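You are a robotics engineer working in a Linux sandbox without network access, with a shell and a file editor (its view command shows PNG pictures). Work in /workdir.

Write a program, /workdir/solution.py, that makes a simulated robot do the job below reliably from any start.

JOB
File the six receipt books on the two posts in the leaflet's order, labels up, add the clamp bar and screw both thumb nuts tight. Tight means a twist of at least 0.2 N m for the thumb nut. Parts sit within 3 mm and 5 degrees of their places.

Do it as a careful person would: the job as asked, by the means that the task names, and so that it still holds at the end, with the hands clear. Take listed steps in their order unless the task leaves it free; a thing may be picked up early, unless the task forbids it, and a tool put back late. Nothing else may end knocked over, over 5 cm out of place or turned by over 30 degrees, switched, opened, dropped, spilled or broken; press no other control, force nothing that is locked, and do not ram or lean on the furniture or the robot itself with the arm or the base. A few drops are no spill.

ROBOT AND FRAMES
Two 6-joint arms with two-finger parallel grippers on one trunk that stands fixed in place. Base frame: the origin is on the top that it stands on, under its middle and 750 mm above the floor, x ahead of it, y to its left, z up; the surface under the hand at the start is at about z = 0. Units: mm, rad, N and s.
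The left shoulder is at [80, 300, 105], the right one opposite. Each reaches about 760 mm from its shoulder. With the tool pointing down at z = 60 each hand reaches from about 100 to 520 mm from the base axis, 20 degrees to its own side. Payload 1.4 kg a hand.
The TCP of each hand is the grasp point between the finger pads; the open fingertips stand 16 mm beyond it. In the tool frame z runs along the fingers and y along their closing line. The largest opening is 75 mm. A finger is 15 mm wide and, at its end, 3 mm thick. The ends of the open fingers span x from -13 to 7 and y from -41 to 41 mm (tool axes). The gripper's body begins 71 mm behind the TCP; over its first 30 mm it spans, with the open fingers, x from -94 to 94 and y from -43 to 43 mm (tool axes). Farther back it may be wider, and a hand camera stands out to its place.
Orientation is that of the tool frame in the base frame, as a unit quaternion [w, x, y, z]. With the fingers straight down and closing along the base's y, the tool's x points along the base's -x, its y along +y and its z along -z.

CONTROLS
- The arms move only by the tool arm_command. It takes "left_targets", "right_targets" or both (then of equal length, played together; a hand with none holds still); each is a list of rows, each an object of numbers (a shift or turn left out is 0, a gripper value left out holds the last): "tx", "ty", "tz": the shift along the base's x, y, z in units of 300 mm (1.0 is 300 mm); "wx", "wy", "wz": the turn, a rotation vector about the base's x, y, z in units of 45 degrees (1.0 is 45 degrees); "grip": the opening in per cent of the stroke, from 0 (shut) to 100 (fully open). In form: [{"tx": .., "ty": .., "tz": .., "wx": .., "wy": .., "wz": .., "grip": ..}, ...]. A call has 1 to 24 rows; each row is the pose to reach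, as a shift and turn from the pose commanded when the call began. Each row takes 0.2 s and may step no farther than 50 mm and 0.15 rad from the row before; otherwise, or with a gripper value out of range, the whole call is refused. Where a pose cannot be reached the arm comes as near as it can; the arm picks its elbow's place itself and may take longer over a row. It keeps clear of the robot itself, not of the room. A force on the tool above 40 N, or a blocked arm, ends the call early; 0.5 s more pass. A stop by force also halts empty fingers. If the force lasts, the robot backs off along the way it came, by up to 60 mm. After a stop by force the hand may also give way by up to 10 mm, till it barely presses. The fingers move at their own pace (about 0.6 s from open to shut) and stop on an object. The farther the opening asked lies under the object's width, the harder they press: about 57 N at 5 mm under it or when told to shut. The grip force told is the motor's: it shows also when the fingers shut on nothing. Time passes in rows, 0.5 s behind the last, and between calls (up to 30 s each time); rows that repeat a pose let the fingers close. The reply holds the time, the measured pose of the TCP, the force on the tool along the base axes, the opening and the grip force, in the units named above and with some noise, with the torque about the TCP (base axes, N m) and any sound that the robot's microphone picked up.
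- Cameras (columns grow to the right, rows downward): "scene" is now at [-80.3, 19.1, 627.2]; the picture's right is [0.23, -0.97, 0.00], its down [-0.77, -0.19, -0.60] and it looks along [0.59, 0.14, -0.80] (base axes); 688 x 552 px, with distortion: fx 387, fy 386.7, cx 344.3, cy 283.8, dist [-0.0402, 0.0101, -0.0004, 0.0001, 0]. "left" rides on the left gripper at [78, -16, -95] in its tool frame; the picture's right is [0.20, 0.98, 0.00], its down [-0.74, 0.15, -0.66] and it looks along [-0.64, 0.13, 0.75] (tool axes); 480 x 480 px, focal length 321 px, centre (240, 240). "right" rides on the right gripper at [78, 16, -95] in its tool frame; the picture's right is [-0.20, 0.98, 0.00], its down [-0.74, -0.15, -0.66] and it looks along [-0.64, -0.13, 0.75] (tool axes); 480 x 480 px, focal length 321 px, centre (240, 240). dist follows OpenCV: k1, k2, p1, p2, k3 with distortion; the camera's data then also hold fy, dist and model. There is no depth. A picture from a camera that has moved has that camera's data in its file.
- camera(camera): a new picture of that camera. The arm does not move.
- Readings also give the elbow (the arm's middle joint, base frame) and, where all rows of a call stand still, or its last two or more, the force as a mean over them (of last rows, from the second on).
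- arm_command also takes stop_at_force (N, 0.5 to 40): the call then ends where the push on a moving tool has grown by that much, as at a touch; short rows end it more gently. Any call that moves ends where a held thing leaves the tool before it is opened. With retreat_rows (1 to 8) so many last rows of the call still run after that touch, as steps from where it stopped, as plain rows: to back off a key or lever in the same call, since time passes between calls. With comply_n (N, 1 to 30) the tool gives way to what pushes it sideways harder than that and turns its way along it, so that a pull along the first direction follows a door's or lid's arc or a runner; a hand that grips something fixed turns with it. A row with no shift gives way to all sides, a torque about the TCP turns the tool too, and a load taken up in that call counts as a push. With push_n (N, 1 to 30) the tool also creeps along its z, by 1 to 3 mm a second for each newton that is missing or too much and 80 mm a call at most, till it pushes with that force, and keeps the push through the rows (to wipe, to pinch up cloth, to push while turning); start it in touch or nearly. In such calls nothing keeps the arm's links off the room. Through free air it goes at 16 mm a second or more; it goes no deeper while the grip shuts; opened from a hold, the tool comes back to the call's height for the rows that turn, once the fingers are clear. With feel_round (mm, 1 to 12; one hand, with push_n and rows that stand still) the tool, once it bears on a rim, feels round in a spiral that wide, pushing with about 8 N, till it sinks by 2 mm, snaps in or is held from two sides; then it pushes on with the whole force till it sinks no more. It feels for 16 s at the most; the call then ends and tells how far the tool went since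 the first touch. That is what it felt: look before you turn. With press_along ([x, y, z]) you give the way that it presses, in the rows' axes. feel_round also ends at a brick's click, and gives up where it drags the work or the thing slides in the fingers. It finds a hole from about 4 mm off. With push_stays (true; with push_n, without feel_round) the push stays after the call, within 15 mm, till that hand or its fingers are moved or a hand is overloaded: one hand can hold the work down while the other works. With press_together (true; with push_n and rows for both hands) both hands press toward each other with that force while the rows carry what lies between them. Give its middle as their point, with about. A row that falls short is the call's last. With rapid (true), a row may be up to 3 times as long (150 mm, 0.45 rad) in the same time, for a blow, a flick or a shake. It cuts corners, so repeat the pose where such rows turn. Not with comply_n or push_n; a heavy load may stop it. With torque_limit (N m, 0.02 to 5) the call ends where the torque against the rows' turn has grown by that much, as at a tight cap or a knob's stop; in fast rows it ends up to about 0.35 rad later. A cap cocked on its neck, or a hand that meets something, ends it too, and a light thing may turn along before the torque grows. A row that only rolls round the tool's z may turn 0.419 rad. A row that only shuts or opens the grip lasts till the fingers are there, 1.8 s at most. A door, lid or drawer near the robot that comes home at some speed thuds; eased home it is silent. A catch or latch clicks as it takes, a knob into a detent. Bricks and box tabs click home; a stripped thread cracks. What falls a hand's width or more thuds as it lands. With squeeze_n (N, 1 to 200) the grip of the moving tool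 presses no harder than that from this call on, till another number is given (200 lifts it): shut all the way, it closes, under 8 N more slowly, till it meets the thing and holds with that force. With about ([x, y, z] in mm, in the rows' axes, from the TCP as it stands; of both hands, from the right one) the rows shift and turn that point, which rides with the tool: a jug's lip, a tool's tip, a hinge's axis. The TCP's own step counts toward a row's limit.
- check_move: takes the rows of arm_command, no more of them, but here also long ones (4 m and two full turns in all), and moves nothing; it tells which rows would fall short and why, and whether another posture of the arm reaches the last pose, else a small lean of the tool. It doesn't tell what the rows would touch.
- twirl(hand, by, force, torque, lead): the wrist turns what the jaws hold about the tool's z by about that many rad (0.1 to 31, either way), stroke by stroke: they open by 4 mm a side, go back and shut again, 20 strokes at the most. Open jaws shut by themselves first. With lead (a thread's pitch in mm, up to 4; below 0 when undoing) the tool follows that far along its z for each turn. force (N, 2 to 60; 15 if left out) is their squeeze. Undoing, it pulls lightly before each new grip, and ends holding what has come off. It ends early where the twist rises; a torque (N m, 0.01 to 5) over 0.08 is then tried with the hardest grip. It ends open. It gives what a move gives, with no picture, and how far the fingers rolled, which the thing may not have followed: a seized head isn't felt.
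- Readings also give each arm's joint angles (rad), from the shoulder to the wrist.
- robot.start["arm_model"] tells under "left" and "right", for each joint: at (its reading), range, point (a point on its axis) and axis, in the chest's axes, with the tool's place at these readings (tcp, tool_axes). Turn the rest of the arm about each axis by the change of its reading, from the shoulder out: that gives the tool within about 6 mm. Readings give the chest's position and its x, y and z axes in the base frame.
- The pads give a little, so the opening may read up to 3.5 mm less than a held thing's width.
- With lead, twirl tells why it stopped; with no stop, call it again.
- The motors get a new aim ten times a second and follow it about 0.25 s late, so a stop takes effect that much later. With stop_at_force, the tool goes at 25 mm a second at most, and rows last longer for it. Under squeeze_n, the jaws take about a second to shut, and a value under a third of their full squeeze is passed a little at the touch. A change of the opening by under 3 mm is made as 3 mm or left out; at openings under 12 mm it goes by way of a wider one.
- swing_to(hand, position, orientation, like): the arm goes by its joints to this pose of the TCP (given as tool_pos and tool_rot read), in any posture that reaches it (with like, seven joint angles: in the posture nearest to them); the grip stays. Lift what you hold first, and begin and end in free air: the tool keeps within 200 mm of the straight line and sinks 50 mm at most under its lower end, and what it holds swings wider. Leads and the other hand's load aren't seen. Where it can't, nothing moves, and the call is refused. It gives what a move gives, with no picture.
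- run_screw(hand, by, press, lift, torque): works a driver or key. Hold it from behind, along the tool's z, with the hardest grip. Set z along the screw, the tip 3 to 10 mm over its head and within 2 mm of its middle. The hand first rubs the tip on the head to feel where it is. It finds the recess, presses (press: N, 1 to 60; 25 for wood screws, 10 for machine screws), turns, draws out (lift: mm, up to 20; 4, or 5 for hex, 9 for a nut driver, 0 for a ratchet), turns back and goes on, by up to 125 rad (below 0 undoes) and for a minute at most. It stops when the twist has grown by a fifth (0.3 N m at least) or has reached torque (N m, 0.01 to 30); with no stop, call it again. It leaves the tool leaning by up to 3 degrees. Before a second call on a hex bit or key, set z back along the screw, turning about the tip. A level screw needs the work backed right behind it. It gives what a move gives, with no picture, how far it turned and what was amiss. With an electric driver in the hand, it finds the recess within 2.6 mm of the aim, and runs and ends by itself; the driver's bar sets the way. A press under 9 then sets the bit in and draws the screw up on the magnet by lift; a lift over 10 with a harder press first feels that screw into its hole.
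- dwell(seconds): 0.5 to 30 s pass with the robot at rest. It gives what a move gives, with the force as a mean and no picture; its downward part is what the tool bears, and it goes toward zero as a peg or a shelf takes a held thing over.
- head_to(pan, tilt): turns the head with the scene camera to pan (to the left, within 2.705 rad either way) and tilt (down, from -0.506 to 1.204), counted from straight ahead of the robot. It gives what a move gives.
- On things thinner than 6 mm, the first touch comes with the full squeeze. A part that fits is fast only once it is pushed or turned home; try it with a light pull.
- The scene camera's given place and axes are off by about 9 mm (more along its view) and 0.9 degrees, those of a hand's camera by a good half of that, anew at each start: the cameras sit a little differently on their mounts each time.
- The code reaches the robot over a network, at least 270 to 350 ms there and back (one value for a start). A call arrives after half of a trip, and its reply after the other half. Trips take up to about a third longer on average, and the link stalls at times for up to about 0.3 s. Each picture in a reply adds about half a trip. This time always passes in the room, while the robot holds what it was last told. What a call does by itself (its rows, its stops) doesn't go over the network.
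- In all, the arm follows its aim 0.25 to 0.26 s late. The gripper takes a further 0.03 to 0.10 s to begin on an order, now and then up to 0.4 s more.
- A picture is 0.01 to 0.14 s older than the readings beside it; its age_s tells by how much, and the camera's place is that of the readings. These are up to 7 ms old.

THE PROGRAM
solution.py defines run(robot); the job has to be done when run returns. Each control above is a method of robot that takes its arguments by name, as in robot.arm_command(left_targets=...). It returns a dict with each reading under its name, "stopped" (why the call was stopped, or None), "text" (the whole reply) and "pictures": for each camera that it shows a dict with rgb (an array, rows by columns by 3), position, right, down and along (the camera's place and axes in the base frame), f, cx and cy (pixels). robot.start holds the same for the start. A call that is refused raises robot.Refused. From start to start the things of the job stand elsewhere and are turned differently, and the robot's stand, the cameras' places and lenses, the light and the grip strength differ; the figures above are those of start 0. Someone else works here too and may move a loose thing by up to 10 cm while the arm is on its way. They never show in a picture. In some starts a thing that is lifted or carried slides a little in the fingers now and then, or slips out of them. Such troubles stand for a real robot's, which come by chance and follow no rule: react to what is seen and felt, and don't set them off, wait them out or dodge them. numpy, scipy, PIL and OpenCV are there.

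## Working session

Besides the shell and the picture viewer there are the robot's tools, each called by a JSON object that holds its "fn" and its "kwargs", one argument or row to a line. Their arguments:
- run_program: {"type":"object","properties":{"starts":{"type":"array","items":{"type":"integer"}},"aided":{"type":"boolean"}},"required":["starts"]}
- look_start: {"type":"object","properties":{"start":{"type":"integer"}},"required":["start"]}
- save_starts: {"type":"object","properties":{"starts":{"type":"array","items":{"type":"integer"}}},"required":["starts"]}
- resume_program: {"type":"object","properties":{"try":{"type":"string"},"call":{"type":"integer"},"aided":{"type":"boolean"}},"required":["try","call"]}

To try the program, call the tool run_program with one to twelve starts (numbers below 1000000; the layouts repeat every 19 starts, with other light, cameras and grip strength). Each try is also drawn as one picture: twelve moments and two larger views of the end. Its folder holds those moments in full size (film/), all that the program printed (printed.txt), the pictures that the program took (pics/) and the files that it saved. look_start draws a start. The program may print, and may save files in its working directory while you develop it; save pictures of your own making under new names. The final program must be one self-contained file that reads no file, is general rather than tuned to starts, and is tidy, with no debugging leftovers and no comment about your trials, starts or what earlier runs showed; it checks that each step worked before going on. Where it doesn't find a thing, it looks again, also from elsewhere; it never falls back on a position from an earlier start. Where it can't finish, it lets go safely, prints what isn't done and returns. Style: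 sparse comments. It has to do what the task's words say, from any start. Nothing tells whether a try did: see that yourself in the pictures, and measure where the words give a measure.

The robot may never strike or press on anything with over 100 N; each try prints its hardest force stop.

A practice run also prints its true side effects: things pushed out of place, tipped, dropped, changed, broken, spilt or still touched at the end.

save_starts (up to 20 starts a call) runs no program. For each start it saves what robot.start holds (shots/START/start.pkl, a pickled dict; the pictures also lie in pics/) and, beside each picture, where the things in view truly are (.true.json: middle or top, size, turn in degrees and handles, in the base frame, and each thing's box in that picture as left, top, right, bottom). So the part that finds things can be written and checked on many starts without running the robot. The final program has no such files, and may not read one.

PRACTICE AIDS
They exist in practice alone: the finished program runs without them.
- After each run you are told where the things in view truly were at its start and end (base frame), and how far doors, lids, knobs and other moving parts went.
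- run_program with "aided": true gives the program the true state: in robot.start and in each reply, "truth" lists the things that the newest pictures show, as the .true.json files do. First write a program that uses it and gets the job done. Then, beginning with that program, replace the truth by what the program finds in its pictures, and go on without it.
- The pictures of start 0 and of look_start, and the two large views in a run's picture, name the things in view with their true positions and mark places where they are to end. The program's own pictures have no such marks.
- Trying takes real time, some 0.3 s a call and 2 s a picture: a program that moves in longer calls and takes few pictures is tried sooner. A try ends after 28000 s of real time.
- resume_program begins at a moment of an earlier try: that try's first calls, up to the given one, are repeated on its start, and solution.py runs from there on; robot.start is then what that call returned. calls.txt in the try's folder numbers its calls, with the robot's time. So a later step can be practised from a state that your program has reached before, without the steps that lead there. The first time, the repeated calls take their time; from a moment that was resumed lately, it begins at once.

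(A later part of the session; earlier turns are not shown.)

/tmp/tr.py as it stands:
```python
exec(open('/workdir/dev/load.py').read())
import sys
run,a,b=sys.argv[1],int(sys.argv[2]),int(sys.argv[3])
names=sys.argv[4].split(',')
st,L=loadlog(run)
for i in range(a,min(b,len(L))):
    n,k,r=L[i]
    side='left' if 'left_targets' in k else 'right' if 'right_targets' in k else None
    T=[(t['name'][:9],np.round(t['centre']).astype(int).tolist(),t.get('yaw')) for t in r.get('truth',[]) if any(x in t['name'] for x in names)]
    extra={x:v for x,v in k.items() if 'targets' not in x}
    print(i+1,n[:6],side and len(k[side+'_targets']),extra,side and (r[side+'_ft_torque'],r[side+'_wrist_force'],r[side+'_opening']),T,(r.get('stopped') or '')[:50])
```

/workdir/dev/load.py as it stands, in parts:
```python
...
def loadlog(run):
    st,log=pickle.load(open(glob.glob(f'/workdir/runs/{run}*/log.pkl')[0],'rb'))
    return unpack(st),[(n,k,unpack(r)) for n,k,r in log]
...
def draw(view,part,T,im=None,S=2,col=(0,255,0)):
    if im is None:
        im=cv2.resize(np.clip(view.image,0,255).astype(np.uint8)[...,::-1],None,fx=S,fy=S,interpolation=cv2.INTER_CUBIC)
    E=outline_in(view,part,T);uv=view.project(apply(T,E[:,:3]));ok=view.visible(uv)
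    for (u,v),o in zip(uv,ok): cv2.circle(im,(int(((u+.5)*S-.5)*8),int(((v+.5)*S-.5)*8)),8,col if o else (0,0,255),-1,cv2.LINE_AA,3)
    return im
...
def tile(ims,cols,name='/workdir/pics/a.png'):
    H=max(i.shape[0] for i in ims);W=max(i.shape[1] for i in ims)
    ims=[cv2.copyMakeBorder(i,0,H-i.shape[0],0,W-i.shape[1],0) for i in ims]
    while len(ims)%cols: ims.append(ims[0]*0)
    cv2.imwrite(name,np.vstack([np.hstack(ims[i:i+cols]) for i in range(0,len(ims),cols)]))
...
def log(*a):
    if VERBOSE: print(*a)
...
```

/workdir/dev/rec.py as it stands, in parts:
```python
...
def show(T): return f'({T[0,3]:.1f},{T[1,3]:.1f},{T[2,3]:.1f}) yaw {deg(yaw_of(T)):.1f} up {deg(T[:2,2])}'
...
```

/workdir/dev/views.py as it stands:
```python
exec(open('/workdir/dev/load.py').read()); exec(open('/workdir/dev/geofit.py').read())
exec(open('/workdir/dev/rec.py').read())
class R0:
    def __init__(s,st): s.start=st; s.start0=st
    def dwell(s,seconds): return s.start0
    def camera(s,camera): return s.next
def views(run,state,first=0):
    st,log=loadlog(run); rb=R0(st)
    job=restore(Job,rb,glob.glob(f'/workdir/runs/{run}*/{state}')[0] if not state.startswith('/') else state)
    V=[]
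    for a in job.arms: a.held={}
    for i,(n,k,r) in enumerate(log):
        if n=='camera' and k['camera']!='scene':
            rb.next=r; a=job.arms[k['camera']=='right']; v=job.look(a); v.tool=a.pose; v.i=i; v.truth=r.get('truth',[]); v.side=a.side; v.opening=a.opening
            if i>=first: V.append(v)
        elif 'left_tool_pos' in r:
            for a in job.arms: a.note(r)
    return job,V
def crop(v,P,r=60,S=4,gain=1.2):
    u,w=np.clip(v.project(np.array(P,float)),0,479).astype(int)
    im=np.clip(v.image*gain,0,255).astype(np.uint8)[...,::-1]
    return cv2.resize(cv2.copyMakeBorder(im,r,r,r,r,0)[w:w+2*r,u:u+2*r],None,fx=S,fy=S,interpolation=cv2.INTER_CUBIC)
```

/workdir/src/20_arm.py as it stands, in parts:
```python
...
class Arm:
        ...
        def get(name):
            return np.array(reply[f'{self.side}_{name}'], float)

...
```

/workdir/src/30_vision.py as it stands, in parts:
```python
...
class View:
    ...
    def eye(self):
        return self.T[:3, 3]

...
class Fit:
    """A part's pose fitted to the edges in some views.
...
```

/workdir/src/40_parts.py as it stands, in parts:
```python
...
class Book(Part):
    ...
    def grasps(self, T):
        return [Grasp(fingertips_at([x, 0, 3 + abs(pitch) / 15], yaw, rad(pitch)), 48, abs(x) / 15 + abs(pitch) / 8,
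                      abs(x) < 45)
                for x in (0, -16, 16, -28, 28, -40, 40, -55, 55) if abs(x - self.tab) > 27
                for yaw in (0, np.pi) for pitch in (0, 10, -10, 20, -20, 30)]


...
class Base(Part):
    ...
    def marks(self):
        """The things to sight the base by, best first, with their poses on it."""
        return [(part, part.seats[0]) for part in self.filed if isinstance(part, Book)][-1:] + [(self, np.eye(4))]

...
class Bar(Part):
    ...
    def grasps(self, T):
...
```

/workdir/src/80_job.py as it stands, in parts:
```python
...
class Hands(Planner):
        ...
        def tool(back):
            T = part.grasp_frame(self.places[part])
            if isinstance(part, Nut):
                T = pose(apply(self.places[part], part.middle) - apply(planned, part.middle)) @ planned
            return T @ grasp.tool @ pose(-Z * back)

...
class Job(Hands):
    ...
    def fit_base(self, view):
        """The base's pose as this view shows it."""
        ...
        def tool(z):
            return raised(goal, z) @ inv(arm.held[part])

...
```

```bash
cd /workdir; ls runs/025_start193/*.pkl; cat > /tmp/v20.py <<'E'
exec(open('/workdir/dev/views.py').read())
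job,V=views('025_start193','state_312.pkl',312)
ims=[]
for v in V:
    if v.i+1 in (331,345,353,386,396,425):
        print(v.i+1,[(t['name'],t['centre'],t['yaw']) for t in v.truth if 'June' in t['name'] or 'post' in t['name'] or 'bar' in t['name']])
        ims.append(cv2.resize(np.clip(v.image,0,255).astype(np.uint8)[...,::-1],None,fx=1.3,fy=1.3))
tile(ims,3)
E
python3 /tmp/v20.py
```

```text
runs/025_start193/log.pkl
runs/025_start193/state_111.pkl
runs/025_start193/state_161.pkl
runs/025_start193/state_218.pkl
runs/025_start193/state_241.pkl
runs/025_start193/state_285.pkl
runs/025_start193/state_312.pkl
runs/025_start193/state_43.pkl
runs/025_start193/state_89.pkl
331 [('post file base', [363.0, 140.0, 51.0], 160.0), ('clamp bar', [357.0, 127.0, 98.0], 160.0)]
345 [('post file base', [363.0, 140.0, 51.0], 160.0), ('clamp bar', [357.0, 127.0, 98.0], 160.0)]
353 [('post file base', [363.0, 140.0, 51.0], 160.0), ('clamp bar', [358.0, 127.0, 98.0], 160.0)]
386 [('post file base', [363.0, 140.0, 51.0], 160.0), ('clamp bar', [358.0, 127.0, 98.0], 160.0)]
396 [('post file base', [363.0, 140.0, 51.0], 160.0), ('clamp bar', [358.0, 127.0, 98.0], 160.0)]
425 [('post file base', [363.0, 140.0, 51.0], 160.0), ('clamp bar', [358.0, 127.0, 98.0], 160.0)]
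```

View /workdir/pics/a.png

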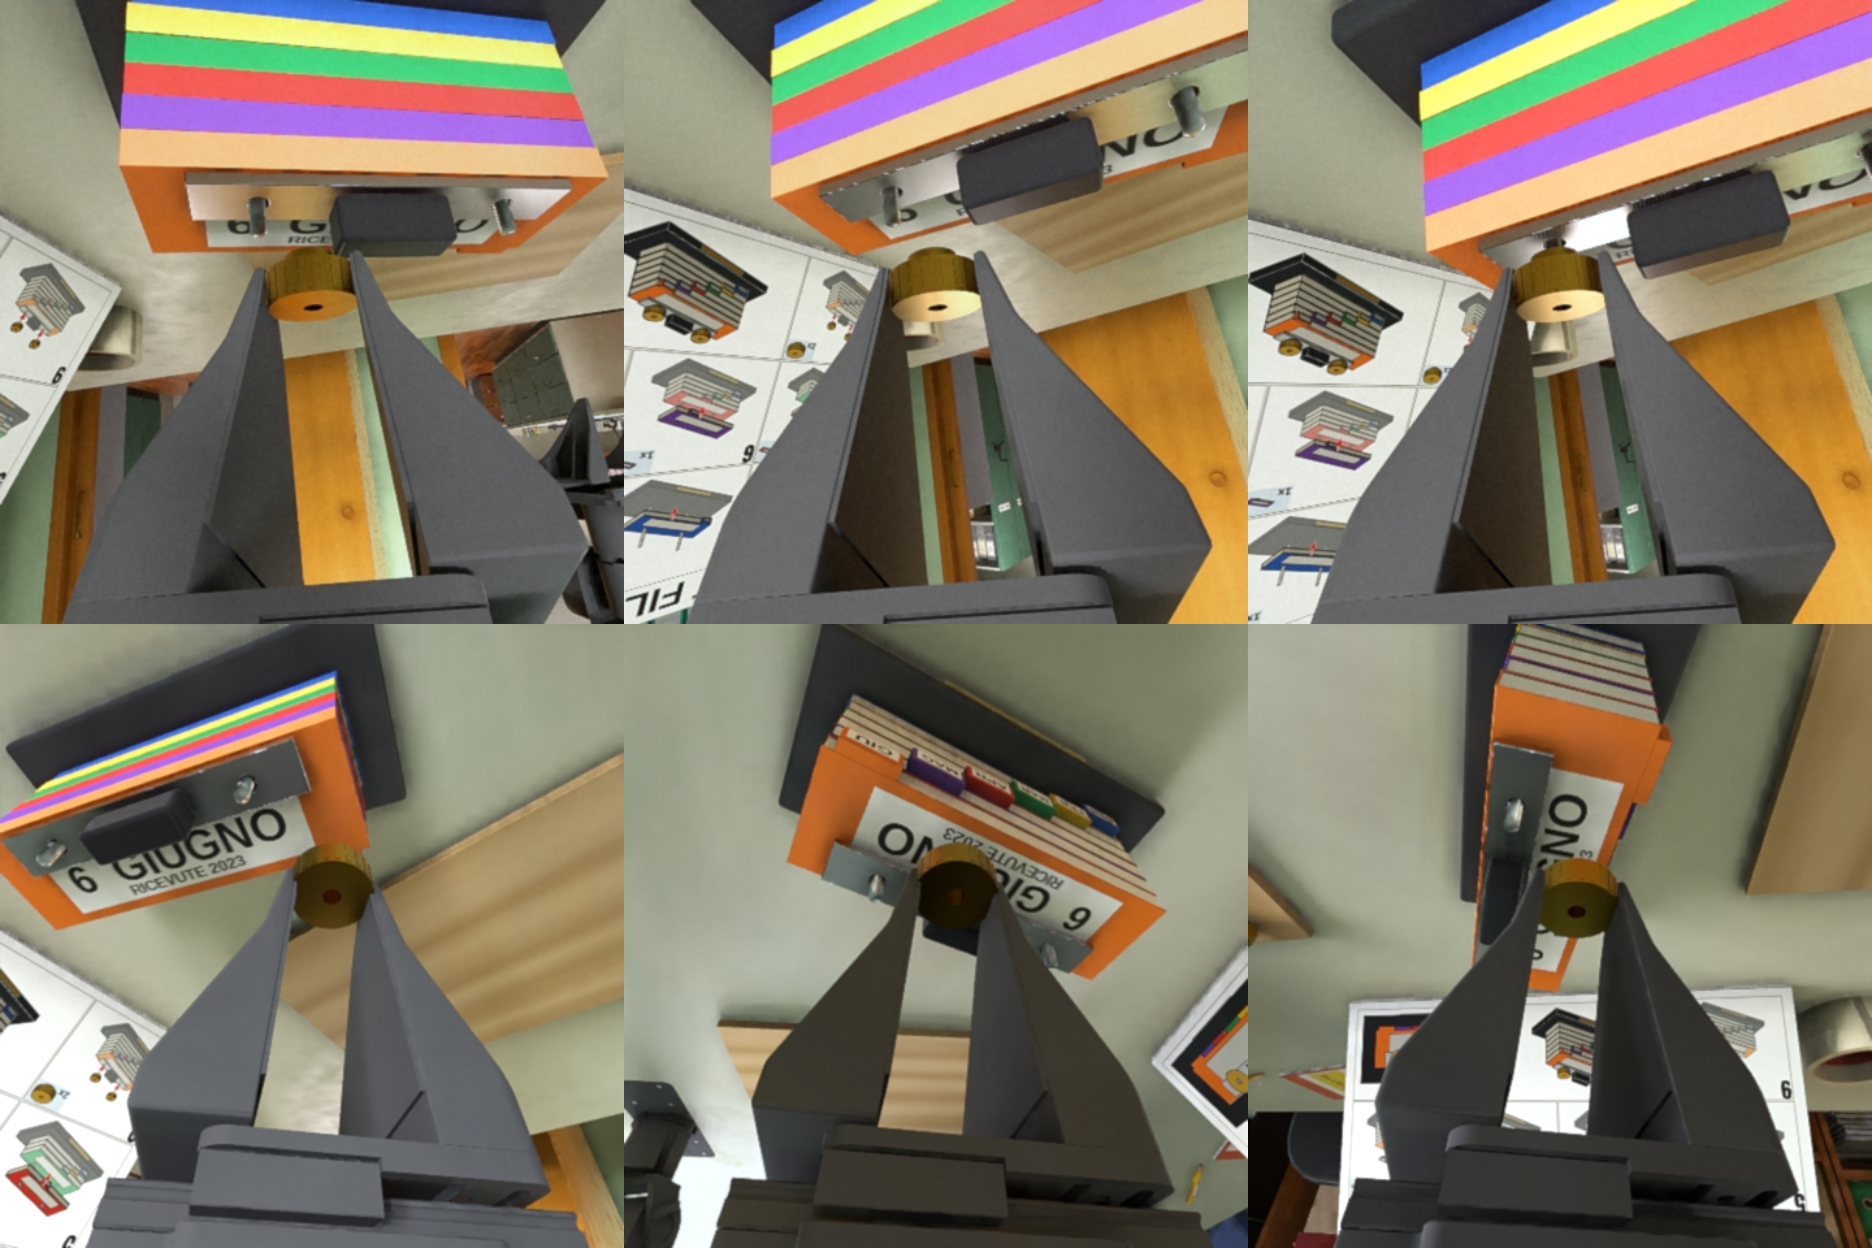

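```bash
cd /workdir; awk '/CHECKPOINT.*February/{f=1} f' runs/025_start201/debug.txt | grep -v "peck" | cut -c1-170 | head -60; echo; awk '/CHECKPOINT.*calibrated/{f=1} f' runs/025_start206/debug.txt | grep -v "peck\|place" | cut -c1-170 | head -50
```

```text
 114  265.9 CHECKPOINT 114 February book
 114  265.9 March book (210.6,342.2,7.9) yaw 178.5 up [0.17 0.02] left 4.4 [-40.   0.  19.] [ 0.  0. -1.] direct
 116  271.6    refit March book 0.98 146 [ 0.2 -0.6  3.1 -0.1  2.2  0.4]
 118  273.6    refit March book 0.94 152 [ 0.9 -0.1 -0.7 -0.1 -0.5 -0.2]
 122  284.0    at grasp [-0.2  0.3  0.8  0.2  0.  -0. ]
 123  286.1    opening 47.8 34.7
 125  287.8    hold 0.89 154 [-5.   0.1 33.3  0.3  2.3 -0.3] 48.7 0.0
 125  287.8 FAILED March book it slipped
 139  306.9    examine March book [215.78 338.63  18.36] 
        0.96 (219.0,341.1,8.6) yaw 179.1 up [ 1.52 -0.72] 
        0.96 (218.9,341.1,8.6) yaw 179.1 up [ 1.52 -0.72] 
        0.96 (219.0,341.1,8.6) yaw 179.1 up [ 1.52 -0.74] 
        0.96 (218.9,341.1,8.6) yaw 179.1 up [ 1.52 -0.72]
 139  306.9 March book (219.0,341.1,8.6) yaw 179.1 up [ 1.52 -0.72] left 4.4 [-40.   0.  19.] [ 0.  0. -1.] direct
 142  310.3    refit March book 0.96 149 [-0.2  0.2  2.4 -0.8  0.8  0.3]
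 144  312.2    refit March book 0.96 146 [ 0.5 -0.3 -0.5 -0.1 -0.3 -0.1]
 148  322.5    at grasp [-0.6  0.1 -0.3  0.1  0.   0.1]
 149  324.7    opening 47.8 34.3
 151  326.3    hold 0.9 123 [ 0.1  0.3  1.4 -0.3  1.5 -0.4] 47.8 34.5
 151  326.3    shift [-61.51 -33.42   0.  ]
 154  334.2    hold 0.91 123 [ 0.4 -0.1 -0.4 -0.1 -0.  -0.1] 47.8 34.4
 154  334.2    base February book 0.84 163 [ 0.1 -0.5  2.1  0.1 -0.1 -0.1] [0.35 0.69 0.76]
 154  334.2    posts 0.76 109 [-1.   0.  -0.5 -0.  -0.  -0.6]
 164  373.0    hold 0.92 123 [ 0.1  0.1 -0.9 -0.   1.2  0.1] 47.8 34.6
 166  374.6    hold 0.91 123 [ 0.  0. -0. -0.  0.  0.] 47.8 34.2
 166  374.6    shift [-61.86 -32.76   0.  ]
 169  381.3    hold 0.89 123 [-0.1  0.   0.1 -0.2 -0.  -0. ] 47.8 34.0
 169  381.3    base February book 0.87 166 [ 1.8  1.   1.4 -0.1 -0.6  0.5] [0.23 0.33 0.52]
 169  381.3    posts 0.84 114 [-0.5 -0.6 -0.2  0.1  0.  -0.3]
 179  419.9    hold 0.92 127 [-1.7  0.6  7.3  0.5 -9.   0.9] 47.8 34.0
 181  422.1    hold 0.92 127 [-0.2  0.1  0.8  0.1 -1.3  0.2] 47.8 34.3
 181  422.1    shift [-61.7  -33.06   0.  ]
 184  428.1    hold 0.91 127 [ 0.1 -0.1 -0.2  0.1  0.1 -0.1] 47.8 35.1
 184  428.1    base February book 0.8 191 [ 1.1  0.2  0.5 -1.  -1.3  0.1] [0.22 0.11 0.48]
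 184  428.1    posts 0.42 126 [-0.  -0.8 -0.2  0.1  0.  -0.4]
 192  460.4    hold 0.91 127 [ 0.1 -0.  -0.5  0.1  0.7 -0. ] 47.8 34.1
 194  462.0    hold 0.91 127 [-0.   0.   0.  -0.1  0.  -0. ] 47.8 34.1
 194  462.0    shift [-61.9  -32.68   0.  ]
 197  468.6    hold 0.9 127 [ 0.1 -0.  -0.1  0.1 -0.1  0. ] 47.8 34.5
 197  468.6    base February book 0.78 184 [-0.2  0.4  0.4 -0.9 -1.3  0.4] [0.25 0.14 0.54]
 197  468.6    posts 0.42 126 [-0.  -0.3 -0.5  0.1  0.  -0.7]
 206  504.1    hold 0.92 127 [-0.  -0.  -0.1 -0.   0.3 -0.1] 47.8 34.5
 208  505.9    hold 0.92 127 [-0.   0.   0.  -0.1 -0.  -0. ] 47.8 34.2
 208  505.9 FAILED March book it does not go onto the posts
 216  527.2    laid (240.0,60.0,0.0) yaw 179.7 up [-0.  0.] [-1.8 -0.   1.7 -0.1  0.6  0.1] [ 5.8 -3.7  5.1]
 218  530.1 March book (238.0,59.8,0.0) yaw 179.8 up [0. 0.] left 2.9 [16.  0. 19.] [ 0.  0. -1.] direct
 220  531.8    refit March book 0.94 234 [-0.1  0.6  1.7 -0.3  1.2 -0.1]
 222  533.7    refit March book 0.97 242 [-0.1 -0.1 -0.1 -0.  -0.1 -0. ]
 226  543.1    at grasp [-0.  -0.2  1.1 -0.2  0.1  0.1]
 227  545.3    opening 47.6 33.3
 229  546.9    hold 0.91 209 [ 0.1  0.5 -0.1  0.   1.  -0.4] 47.6 33.8
 229  546.9    shift [-69.94   3.01   0.  ]
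 232  555.1    hold 0.89 208 [ 0.2 -0.2 -0.4  0.3  0.5 -0. ] 47.6 33.7
 232  555.1    base February book 0.86 200 [ 0.1  1.9  0.4 -0.6 -0.8  0.8] [0.24 0.21 0.48]
 232  555.1    posts 0.56 126 [-0.2 -0.1 -0.5 -0.  -0.  -1. ]
 242  593.7    hold 0.89 207 [-0.1 -0.1  0.9  0.  -0.3  0.2] 47.6 33.5
 244  595.5    hold 0.89 207 [-0. -0.  0.  0. -0.  0.] 47.6 33.5
 244  595.5    shift [-69.92   3.24   0.  ]
 247  601.2    hold 0.88 207 [ 0. -0. -0.  0.  0.  0.] 47.6 33.5
 247  601.2    base February book 0.86 205 [ 0.6  1.   0.3 -0.6 -0.9  1.2] [0.24 0.22 0.48]

  42   89.6 CHECKPOINT 42 calibrated
  42   89.6 calib left [ 0.32 -0.38  1.3   0.86  1.9   4.68] [7.14 0.08 2.9 ] [-3.6 -1.1  2.1  0.4 -0.2  0.3]
  42   89.6 calib right [-0.19 -0.06  1.66  1.11  1.32  1.81] [10.02  2.83  4.13] [-3.6 -4.8  1.9  0.1 -0.6  0. ]
  42   89.6 January book (342.0,-321.0,8.1) yaw -87.9 up [-0.02  0.08] right 1.5 [ 0.  0. 19.] [ 0.  0. -1.] direct
  44   94.8    refit January book 0.98 220 [ 0.7  0.1  0.9  0.4  0.2 -0.2]
  46   96.8    refit January book 0.02 222 [-0.  -1.2  0.1  0.1 -0.  -1. ]
  46   96.8 FAILED January book it is not where it was
  55  114.6    examine January book [ 354.29 -292.05   15.88] 
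        0.98 (356.1,-293.0,8.2) yaw -87.6 up [-0.67  0.24] 
        0.98 (356.1,-293.0,8.2) yaw -87.6 up [-0.67  0.24] 
        0.98 (356.1,-293.0,8.2) yaw -87.6 up [-0.67  0.23] 
        0.98 (356.1,-293.0,8.2) yaw -87.6 up [-0.68  0.23]
  55  114.6 January book (356.1,-293.0,8.2) yaw -87.6 up [-0.67  0.24] right 1.5 [ 0.  0. 19.] [ 0.  0. -1.] direct
  57  118.4    refit January book 0.99 221 [-0.7  0.7  0.9  0.5  0.7 -0.1]
  59  120.3    refit January book 0.97 222 [-0.3 -0.6 -0.6 -0.1 -0.1 -0.1]
  63  130.2    at grasp [ 0.1  0.9  1.   0.1 -0.1 -0.1]
  64  131.9    opening 47.6 36.9
  66  133.6    hold 0.94 195 [ 1.3  0.4 -0.5  0.1 -0.1 -0.1] 47.6 36.3
  66  133.6    shift [-52.68 -15.81   0.2 ]
  69  141.8    hold 0.93 195 [-0. -0.  0. -0. -0. -0.] 47.6 36.3
  69  141.8    base base 0.62 152 [-6.6  6.1  7.7 -0.4  0.2  0. ] [0.31 0.19 0.37]
  69  141.8    base base 0.62 199 [-1.9  0.9  0.5  0.   0.5  0.2] [0.28 0.16 0.39]
  69  141.8    posts 0.63 114 [ 0. -0.  0. -0. -0. -0.]
  72  151.1    hold 0.95 194 [ 0.  -0.  -0.   0.   0.1 -0. ] 47.6 36.2
  72  151.1       sunk [-0.31  0.84 -6.98] [-0.31  0.78 -7.27]
  73  156.0 FAILED January book stopped in row 12 (right hand): the held thing left the tool; the commanded pose is now the measured one
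  83  183.8    laid (240.0,-60.0,0.0) yaw 90.1 up [-0. -0.] [-0.3  0.7  8.2  0.2 -0.2  0.3] [ 1.7  1.7 11.2]
  85  186.6 January book (239.7,-59.3,0.0) yaw 90.5 up [-0. -0.] right 1.4 [ 0.  0. 19.] [ 0.  0. -1.] direct
  87  188.2    refit January book 0.0 221 [0. 0. 0. 0. 0. 0.]
  87  188.2 FAILED January book it is not where it was
  97  211.4    examine January book [239.72 -59.3    6.  ] 
        0.27 (226.9,-52.3,-8.0) yaw -89.4 up [19.3   2.05] 
        0.27 (227.1,-52.2,-8.6) yaw -89.1 up [18.21  2.77]
 104  228.7    examine January book [239.74 -59.28  12.  ]
 112  239.2    examine January book [180.   0.  12.] 
        0.19 (246.4,-52.4,13.8) yaw -89.2 up [-1.48  1.54] 
        0.19 (246.1,-52.1,14.3) yaw -89.2 up [-1.33  1.46]
 117  247.8    examine January book [330.   0.  12.] 
        0.18 (252.9,-35.0,-2.9) yaw 90.2 up [-5.8   1.58] 
        0.18 (253.2,-34.0,-1.9) yaw 90.2 up [-7.07  1.3 ] 
        0.00 (362.3,-73.8,25.0) yaw -73.3 up [0. 0.] 
        0.00 (363.8,-70.8,22.0) yaw -73.3 up [0. 0.]
 122  256.6    examine January book [ 180. -150.   12.] 
        0.35 (257.4,-33.7,3.2) yaw 92.7 up [ 6.56 -1.23] 
        0.34 (255.3,-34.0,5.6) yaw 92.0 up [ 8.51 -0.51]
 126  264.5    examine January book [ 330. -150.   12.] 
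        0.24 (249.0,-63.2,6.7) yaw 90.4 up [-0.4   1.96] 
        0.24 (248.9,-63.9,6.6) yaw 90.4 up [-0.31  2.09]
 131  278.6    examine January book [180. 150.  12.]
 135  287.7    examine January book [330. 150.  12.]
```

```bash
cd /workdir; cat > /tmp/drops.py <<'E'
exec(open('/workdir/dev/load.py').read())
import sys
for f in sorted(glob.glob('/workdir/runs/0[12]*/log.pkl')):
    try: st,L=pickle.load(open(f,'rb'))
    except Exception as e: continue
    for i,(n,k,r) in enumerate(L):
        if 'left the tool' in (r.get('stopped') or ''):
            side='left' if 'left_targets' in k else 'right'
            p0=L[i-1][2].get(side+'_tool_pos') or L[i-2][2].get(side+'_tool_pos')
            print(f.split('/')[3],i+1,side,len(k[side+'_targets']),r['stopped'][:22],p0,r[side+'_tool_pos'],L[i-1][2].get(side+'_opening'),re.findall(r'[^\n]*thud[^\n]*',r['text'])[:1])
E
python3 /tmp/drops.py
```

```text
012_start19 72 left 10 stopped in row 8 (left [278.6, 108.9, 124.8] [281.8, 107.0, 55.9] None []
022_start131 77 left 20 stopped in row 13 (lef [194.5, 16.0, 57.5] [303.9, 98.4, 168.2] None []
022_start131 101 left 4 stopped in row 4 (left [252.6, 57.9, 30.1] [252.8, 59.0, 64.4] 47.6 []
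022_start131 305 left 24 stopped in row 4 (left [199.4, 20.0, 56.7] [200.2, 13.7, 141.1] None []
025_start191 277 right 4 stopped in row 4 (righ [490.5, -292.1, 26.2] [489.0, -291.3, 55.6] 22.4 []
025_start196 429 right 4 stopped in row 4 (righ [229.0, -60.9, 23.1] [228.2, -61.8, 56.9] 24.1 []
025_start199 422 left 2 stopped in row 2 (left [265.3, 142.7, 122.7] [239.9, 147.0, 181.5] None []
025_start199 447 left 10 stopped in row 6 (left [250.0, 134.7, 122.5] [265.4, 182.3, 187.7] None []
025_start199 493 left 10 stopped in row 7 (left [276.9, 101.2, 121.5] [278.1, 154.2, 191.5] None []
025_start199 525 left 23 stopped in row 6 (left [307.2, 72.2, 132.4] [290.2, 116.3, 173.8] 22.7 []
025_start205 425 left 4 stopped in row 4 (left [241.7, 113.9, 23.4] [241.2, 114.2, 55.9] 22.7 []
025_start206 73 right 12 stopped in row 12 (rig [354.6, -62.4, 126.5] [361.6, -59.9, 47.7] None []
```

```bash
cd /workdir; python3 /tmp/tr.py 025_start206 68 90 post,Jan | sed "s/arm_co//; s/post file/base/" | cut -c1-220; grep peck runs/025_start201/debug.txt | sed -n 3,16p | cut -c1-150; cat > /tmp/v21.py <<'E'
exec(open('/workdir/dev/load.py').read())
ims=[]
for run,calls in (('025_start201',(154,164,169,232,242)),('025_start206',(69,72,87))):
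    st,L=loadlog(run)
    for c in calls:
        n,k,r=L[c-1]
        print(c,[(t['name'][:7],t['centre'],t['yaw']) for t in r['truth'] if any(x in t['name'] for x in ('Jan','Feb','Mar','post'))])
        ims.append(r['pictures'][k['camera']]['rgb'][...,::-1])
tile(ims,4)
E
python3 /tmp/v21.py
```

```text
69 camera None {'camera': 'right'} None [('base', [362, -75, 51], -73.0)] 
70  17 {} ([0.01, -0.06, 0.03], [-1.7, -0.8, -0.9], 47.6) [('base', [362, -75, 51], -73.0)] 
71  13 {} ([0.03, 0.0, -0.01], [-0.9, -0.9, -1.0], 47.6) [('base', [362, -75, 51], -73.0)] 
72 camera None {'camera': 'right'} None [('base', [362, -75, 51], -73.0)] 
73  12 {} ([-0.25, 0.69, 0.59], [1.8, 0.1, 1.7], 12.6) [('base', [361, -76, 52], -74.0)] stopped in row 12 (right hand): the held thing lef
74 dwell None {'seconds': 0.5} None [('base', [361, -76, 52], -74.0)] 
75 dwell None {'seconds': 0.5} None [('base', [361, -76, 52], -74.0)] 
76  12 {} ([0.11, -0.01, -0.02], [-7.8, -4.3, -5.7], 11.6) [('base', [361, -77, 51], -75.0)] 
77  24 {} ([0.0, 0.06, -0.09], [6.6, -3.9, 3.3], 11.6) [('base', [361, -77, 51], -75.0)] 
78  7 {} ([0.03, 0.06, 0.0], [1.7, -1.8, 0.4], 11.6) [('base', [361, -77, 51], -75.0)] 
79 camera None {'camera': 'scene'} None [('base', [361, -77, 51], -75.0)] 
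80  24 {} ([0.01, 0.08, -0.04], [2.7, 1.2, 0.7], 11.6) [('base', [361, -77, 51], -75.0)] 
81  12 {} ([-0.03, 0.04, -0.02], [1.5, 1.5, 1.9], 11.6) [('base', [361, -77, 51], -75.0)] 
82  4 {} ([0.16, 0.05, 0.03], [0.3, 1.0, 4.3], 11.6) [('base', [361, -77, 51], -75.0)] 
83  5 {} ([0.11, 0.19, 0.06], [1.7, 1.7, 11.2], 11.6) [('base', [361, -77, 51], -75.0)] 
84  1 {} ([-0.07, 0.11, 0.04], [2.1, 3.6, 5.8], 25.5) [('base', [361, -77, 51], -75.0)] 
85  3 {} ([0.07, -0.02, 0.05], [0.0, -1.4, -1.6], 25.5) [('base', [361, -77, 51], -75.0)] 
86  2 {} ([0.1, -0.02, 0.04], [-0.5, -2.2, -4.9], 74.5) [('base', [361, -77, 51], -75.0)] 
87 camera None {'camera': 'right'} None [('base', [361, -77, 51], -75.0)] 
88 dwell None {'seconds': 0.5} None [('base', [361, -77, 51], -75.0)] 
89 dwell None {'seconds': 0.5} None [('base', [361, -77, 51], -75.0)] 
90  8 {} ([0.05, -0.02, 0.02], [-0.2, -1.1, -1.9], 74.5) [('base', [361, -77, 51], -75.0)] 
  95  215.2       peck [1. 0.] [-0.21 -1.62] [-2.51 -2.04] [-0.4 -1.  -0.1] [0.7 1.2 4.6]
  96  220.7       peck [1.  0.5] [1.21 0.1 ] [-2.07 -1.6 ] [-0.4 -0.9 -0. ] [-1.1  0.4  0.2]
  97  226.2       peck [1. 1.] [0.83 0.4 ] [-2.3  -1.72] [-0.4 -0.9 -0. ] [-1.2  0.8  1.3]
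  98  231.7       peck [1.  1.5] [0.6  1.23] [-2.3  -1.73] [-0.4 -0.9 -0. ] [-0.8  1.3  1.1]
 108  252.5       peck [-3.  0.] [-3.4  -0.42] [-2.26 -1.87] [-0.3 -0.7  0.2] [-0.2  1.1  1.6]
 109  258.0       peck [ 2.  -0.5] [ 1.98 -0.05] [-9.02 -8.99] [-0.   0.   0.4] [ 2.9 -1.  -0.4]
 158  349.5       peck [0. 0.] [ 0.88 -1.98] [-2.74 -2.28] [-0.4 -1.1  0.1] [0.1 1.  1.9]
 159  354.9       peck [1.5 0.5] [-0.35  0.08] [-2.49 -1.93] [-0.4 -1.  -0.2] [-0.9  0.   0.8]
 160  360.4       peck [1.5 0.5] [0.92 0.43] [-2.72 -2.05] [-0.5 -0.9 -0.2] [2.  0.2 1. ]
 161  365.9       peck [2.  0.5] [0.96 1.52] [-2.   -1.45] [-0.4 -0.7 -0.2] [-1.4 -0.3  1.2]
 162  371.4       peck [ 2.5 -0.5] [ 2.32 -0.64] [-3.09 -2.53] [-0.4 -0.7 -0. ] [-0.6  0.6  1.9]
 173  396.4       peck [-2.5  0. ] [-6.6   3.96] [-1.11 -0.89] [-0.2 -0.1 -0.9] [-2.7  1.3  3.4]
 174  401.8       peck [-0.5  0. ] [-4.67  4.79] [-0.82 -0.82] [ 0.   0.8 -0.9] [-3.4  0.2  3.9]
 175  407.3       peck [-0.5  0. ] [-3.7   4.94] [-0.94 -1.28] [ 0.3  1.2 -1.2] [-1.1  1.1  5.6]
154 [('post fi', [383.0, 172.0, 51.0], -91.0)]
164 [('post fi', [383.0, 172.0, 51.0], -91.0)]
169 [('post fi', [383.0, 172.0, 51.0], -91.0)]
232 [('post fi', [384.0, 172.0, 51.0], -91.0)]
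242 [('post fi', [384.0, 172.0, 51.0], -91.0)]
69 [('post fi', [362.0, -75.0, 51.0], -73.0)]
72 [('post fi', [362.0, -75.0, 51.0], -73.0)]
87 [('post fi', [361.0, -77.0, 51.0], -75.0)]
```

View /workdir/pics/a.png

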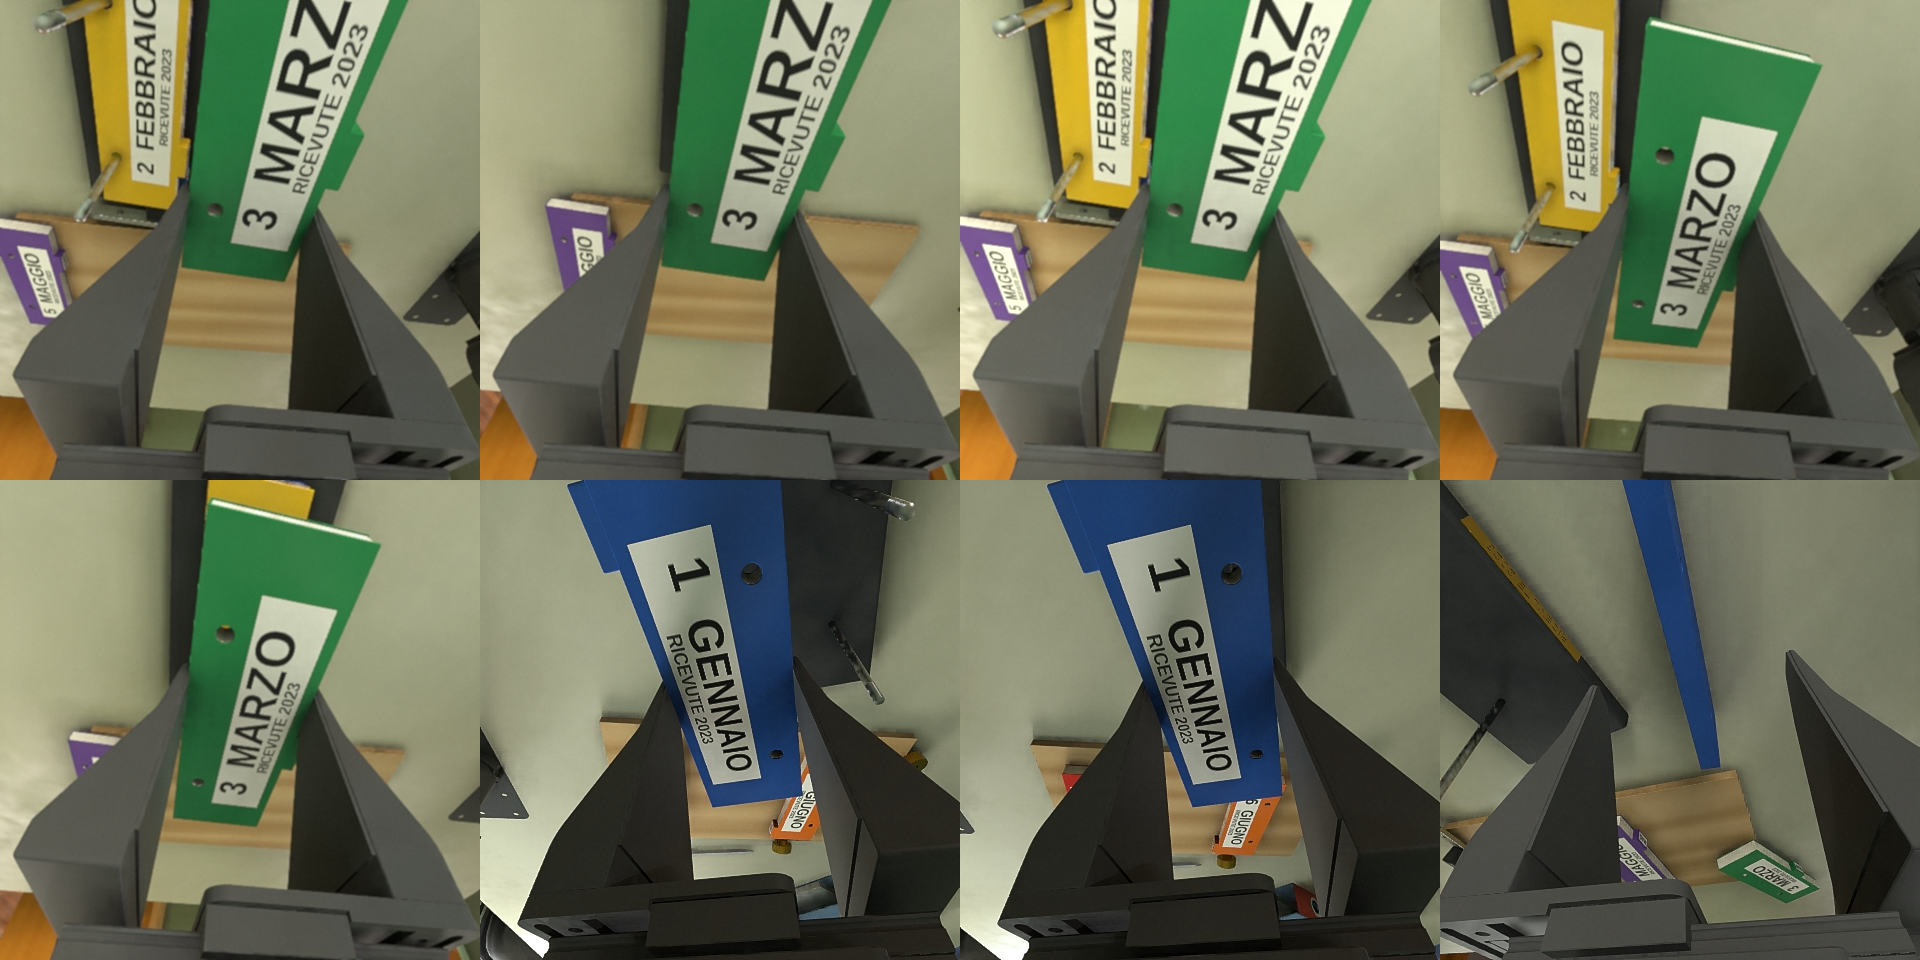

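```bash
cd /workdir; ls runs/025_start201/*.pkl runs/025_start206/*.pkl; cat > /tmp/v22.py <<'E'
exec(open('/workdir/dev/views.py').read())
ims=[]
for run,state,calls in (('025_start201','state_114.pkl',(154,169,232,247)),('025_start206','state_42.pkl',(69,))):
    job,V=views(run,state,0)
    for v in V:
        if v.i+1 in calls:
            part=job.parts[len(job.base.filed)]
            a=job.arms[v.side=='right']
            g=min(((Fit([v],part,v.tool@G.held,(8,5,3,2,2),sigma=(8,8,8,6,6,6))) for G in part.grasps(np.eye(4)) if G.tool[2,2]<-0.999),key=lambda f:-f.score)
            v.solids={part:g.T}
            keep=job.places[job.base].copy()
            B=job.fit_base(v); print(show(B), show(g.T), g.score)
            im=draw(v,job.base.posts,B,S=2)
            im=draw(v,part,g.T,im,S=2,col=(255,0,0))
            m,pl=job.base.marks[0]; im=draw(v,m,B@pl,im,S=2,col=(255,0,255))
            ims.append(im[:700])
tile([ims[0],ims[2],ims[3],ims[4]],2)
E
python3 /tmp/v22.py
```

```text
runs/025_start201/log.pkl
runs/025_start201/state_114.pkl
runs/025_start201/state_49.pkl
runs/025_start201/state_75.pkl
runs/025_start206/log.pkl
runs/025_start206/state_42.pkl
    base February book 0.84 163 [ 0.1 -0.5  2.1  0.1 -0.1 -0.1] [0.35 0.68 0.76]
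    posts 0.75 109 [-1.   0.  -0.5 -0.  -0.  -0.6]
(382.6,172.0,1.7) yaw -92.1 up [-0.14 -0.05] (320.4,138.9,112.1) yaw -91.4 up [ 0.45 -0.37] 0.9095598
    base February book 0.87 166 [ 1.8  1.   1.4 -0.1 -0.6  0.6] [0.23 0.33 0.52]
    posts 0.83 114 [-0.5 -0.7 -0.2  0.1  0.  -0.3]
(383.8,172.4,1.2) yaw -91.9 up [-0.6   0.07] (319.9,138.2,112.5) yaw -91.9 up [ 0.1  -0.07] 0.8872661
    base February book 0.86 200 [ 1.1  1.5  0.4 -0.6 -0.8  0.2] [0.24 0.21 0.49]
    posts 0.56 126 [-0.2 -0.1 -0.5 -0.  -0.  -1. ]
(384.7,173.8,-0.1) yaw -92.7 up [-0.81  0.67] (316.2,176.2,114.1) yaw -92.3 up [-0.38  0.54] 0.8860597
    base February book 0.86 205 [ 0.6  1.   0.3 -0.6 -0.9  1.2] [0.24 0.22 0.48]
    posts 0.5 126 [-0.2 -0.2 -0.4  0.   0.  -0.9]
(385.0,174.6,-0.1) yaw -92.4 up [-0.88  0.54] (313.3,178.4,113.7) yaw -92.9 up [ 0.08 -0.01] 0.87986183
    base base 0.62 152 [-6.6  6.1  7.7 -0.4  0.2  0. ] [0.31 0.19 0.37]
    base base 0.62 199 [-1.9  0.9  0.5  0.   0.5  0.2] [0.28 0.16 0.39]
    posts 0.61 114 [ 0. -0.  0. -0. -0. -0.]
(357.8,-69.3,7.8) yaw -73.3 up [0.38 0.42] (312.9,-91.0,113.7) yaw -73.4 up [-0.18  0.08] 0.93333334
```

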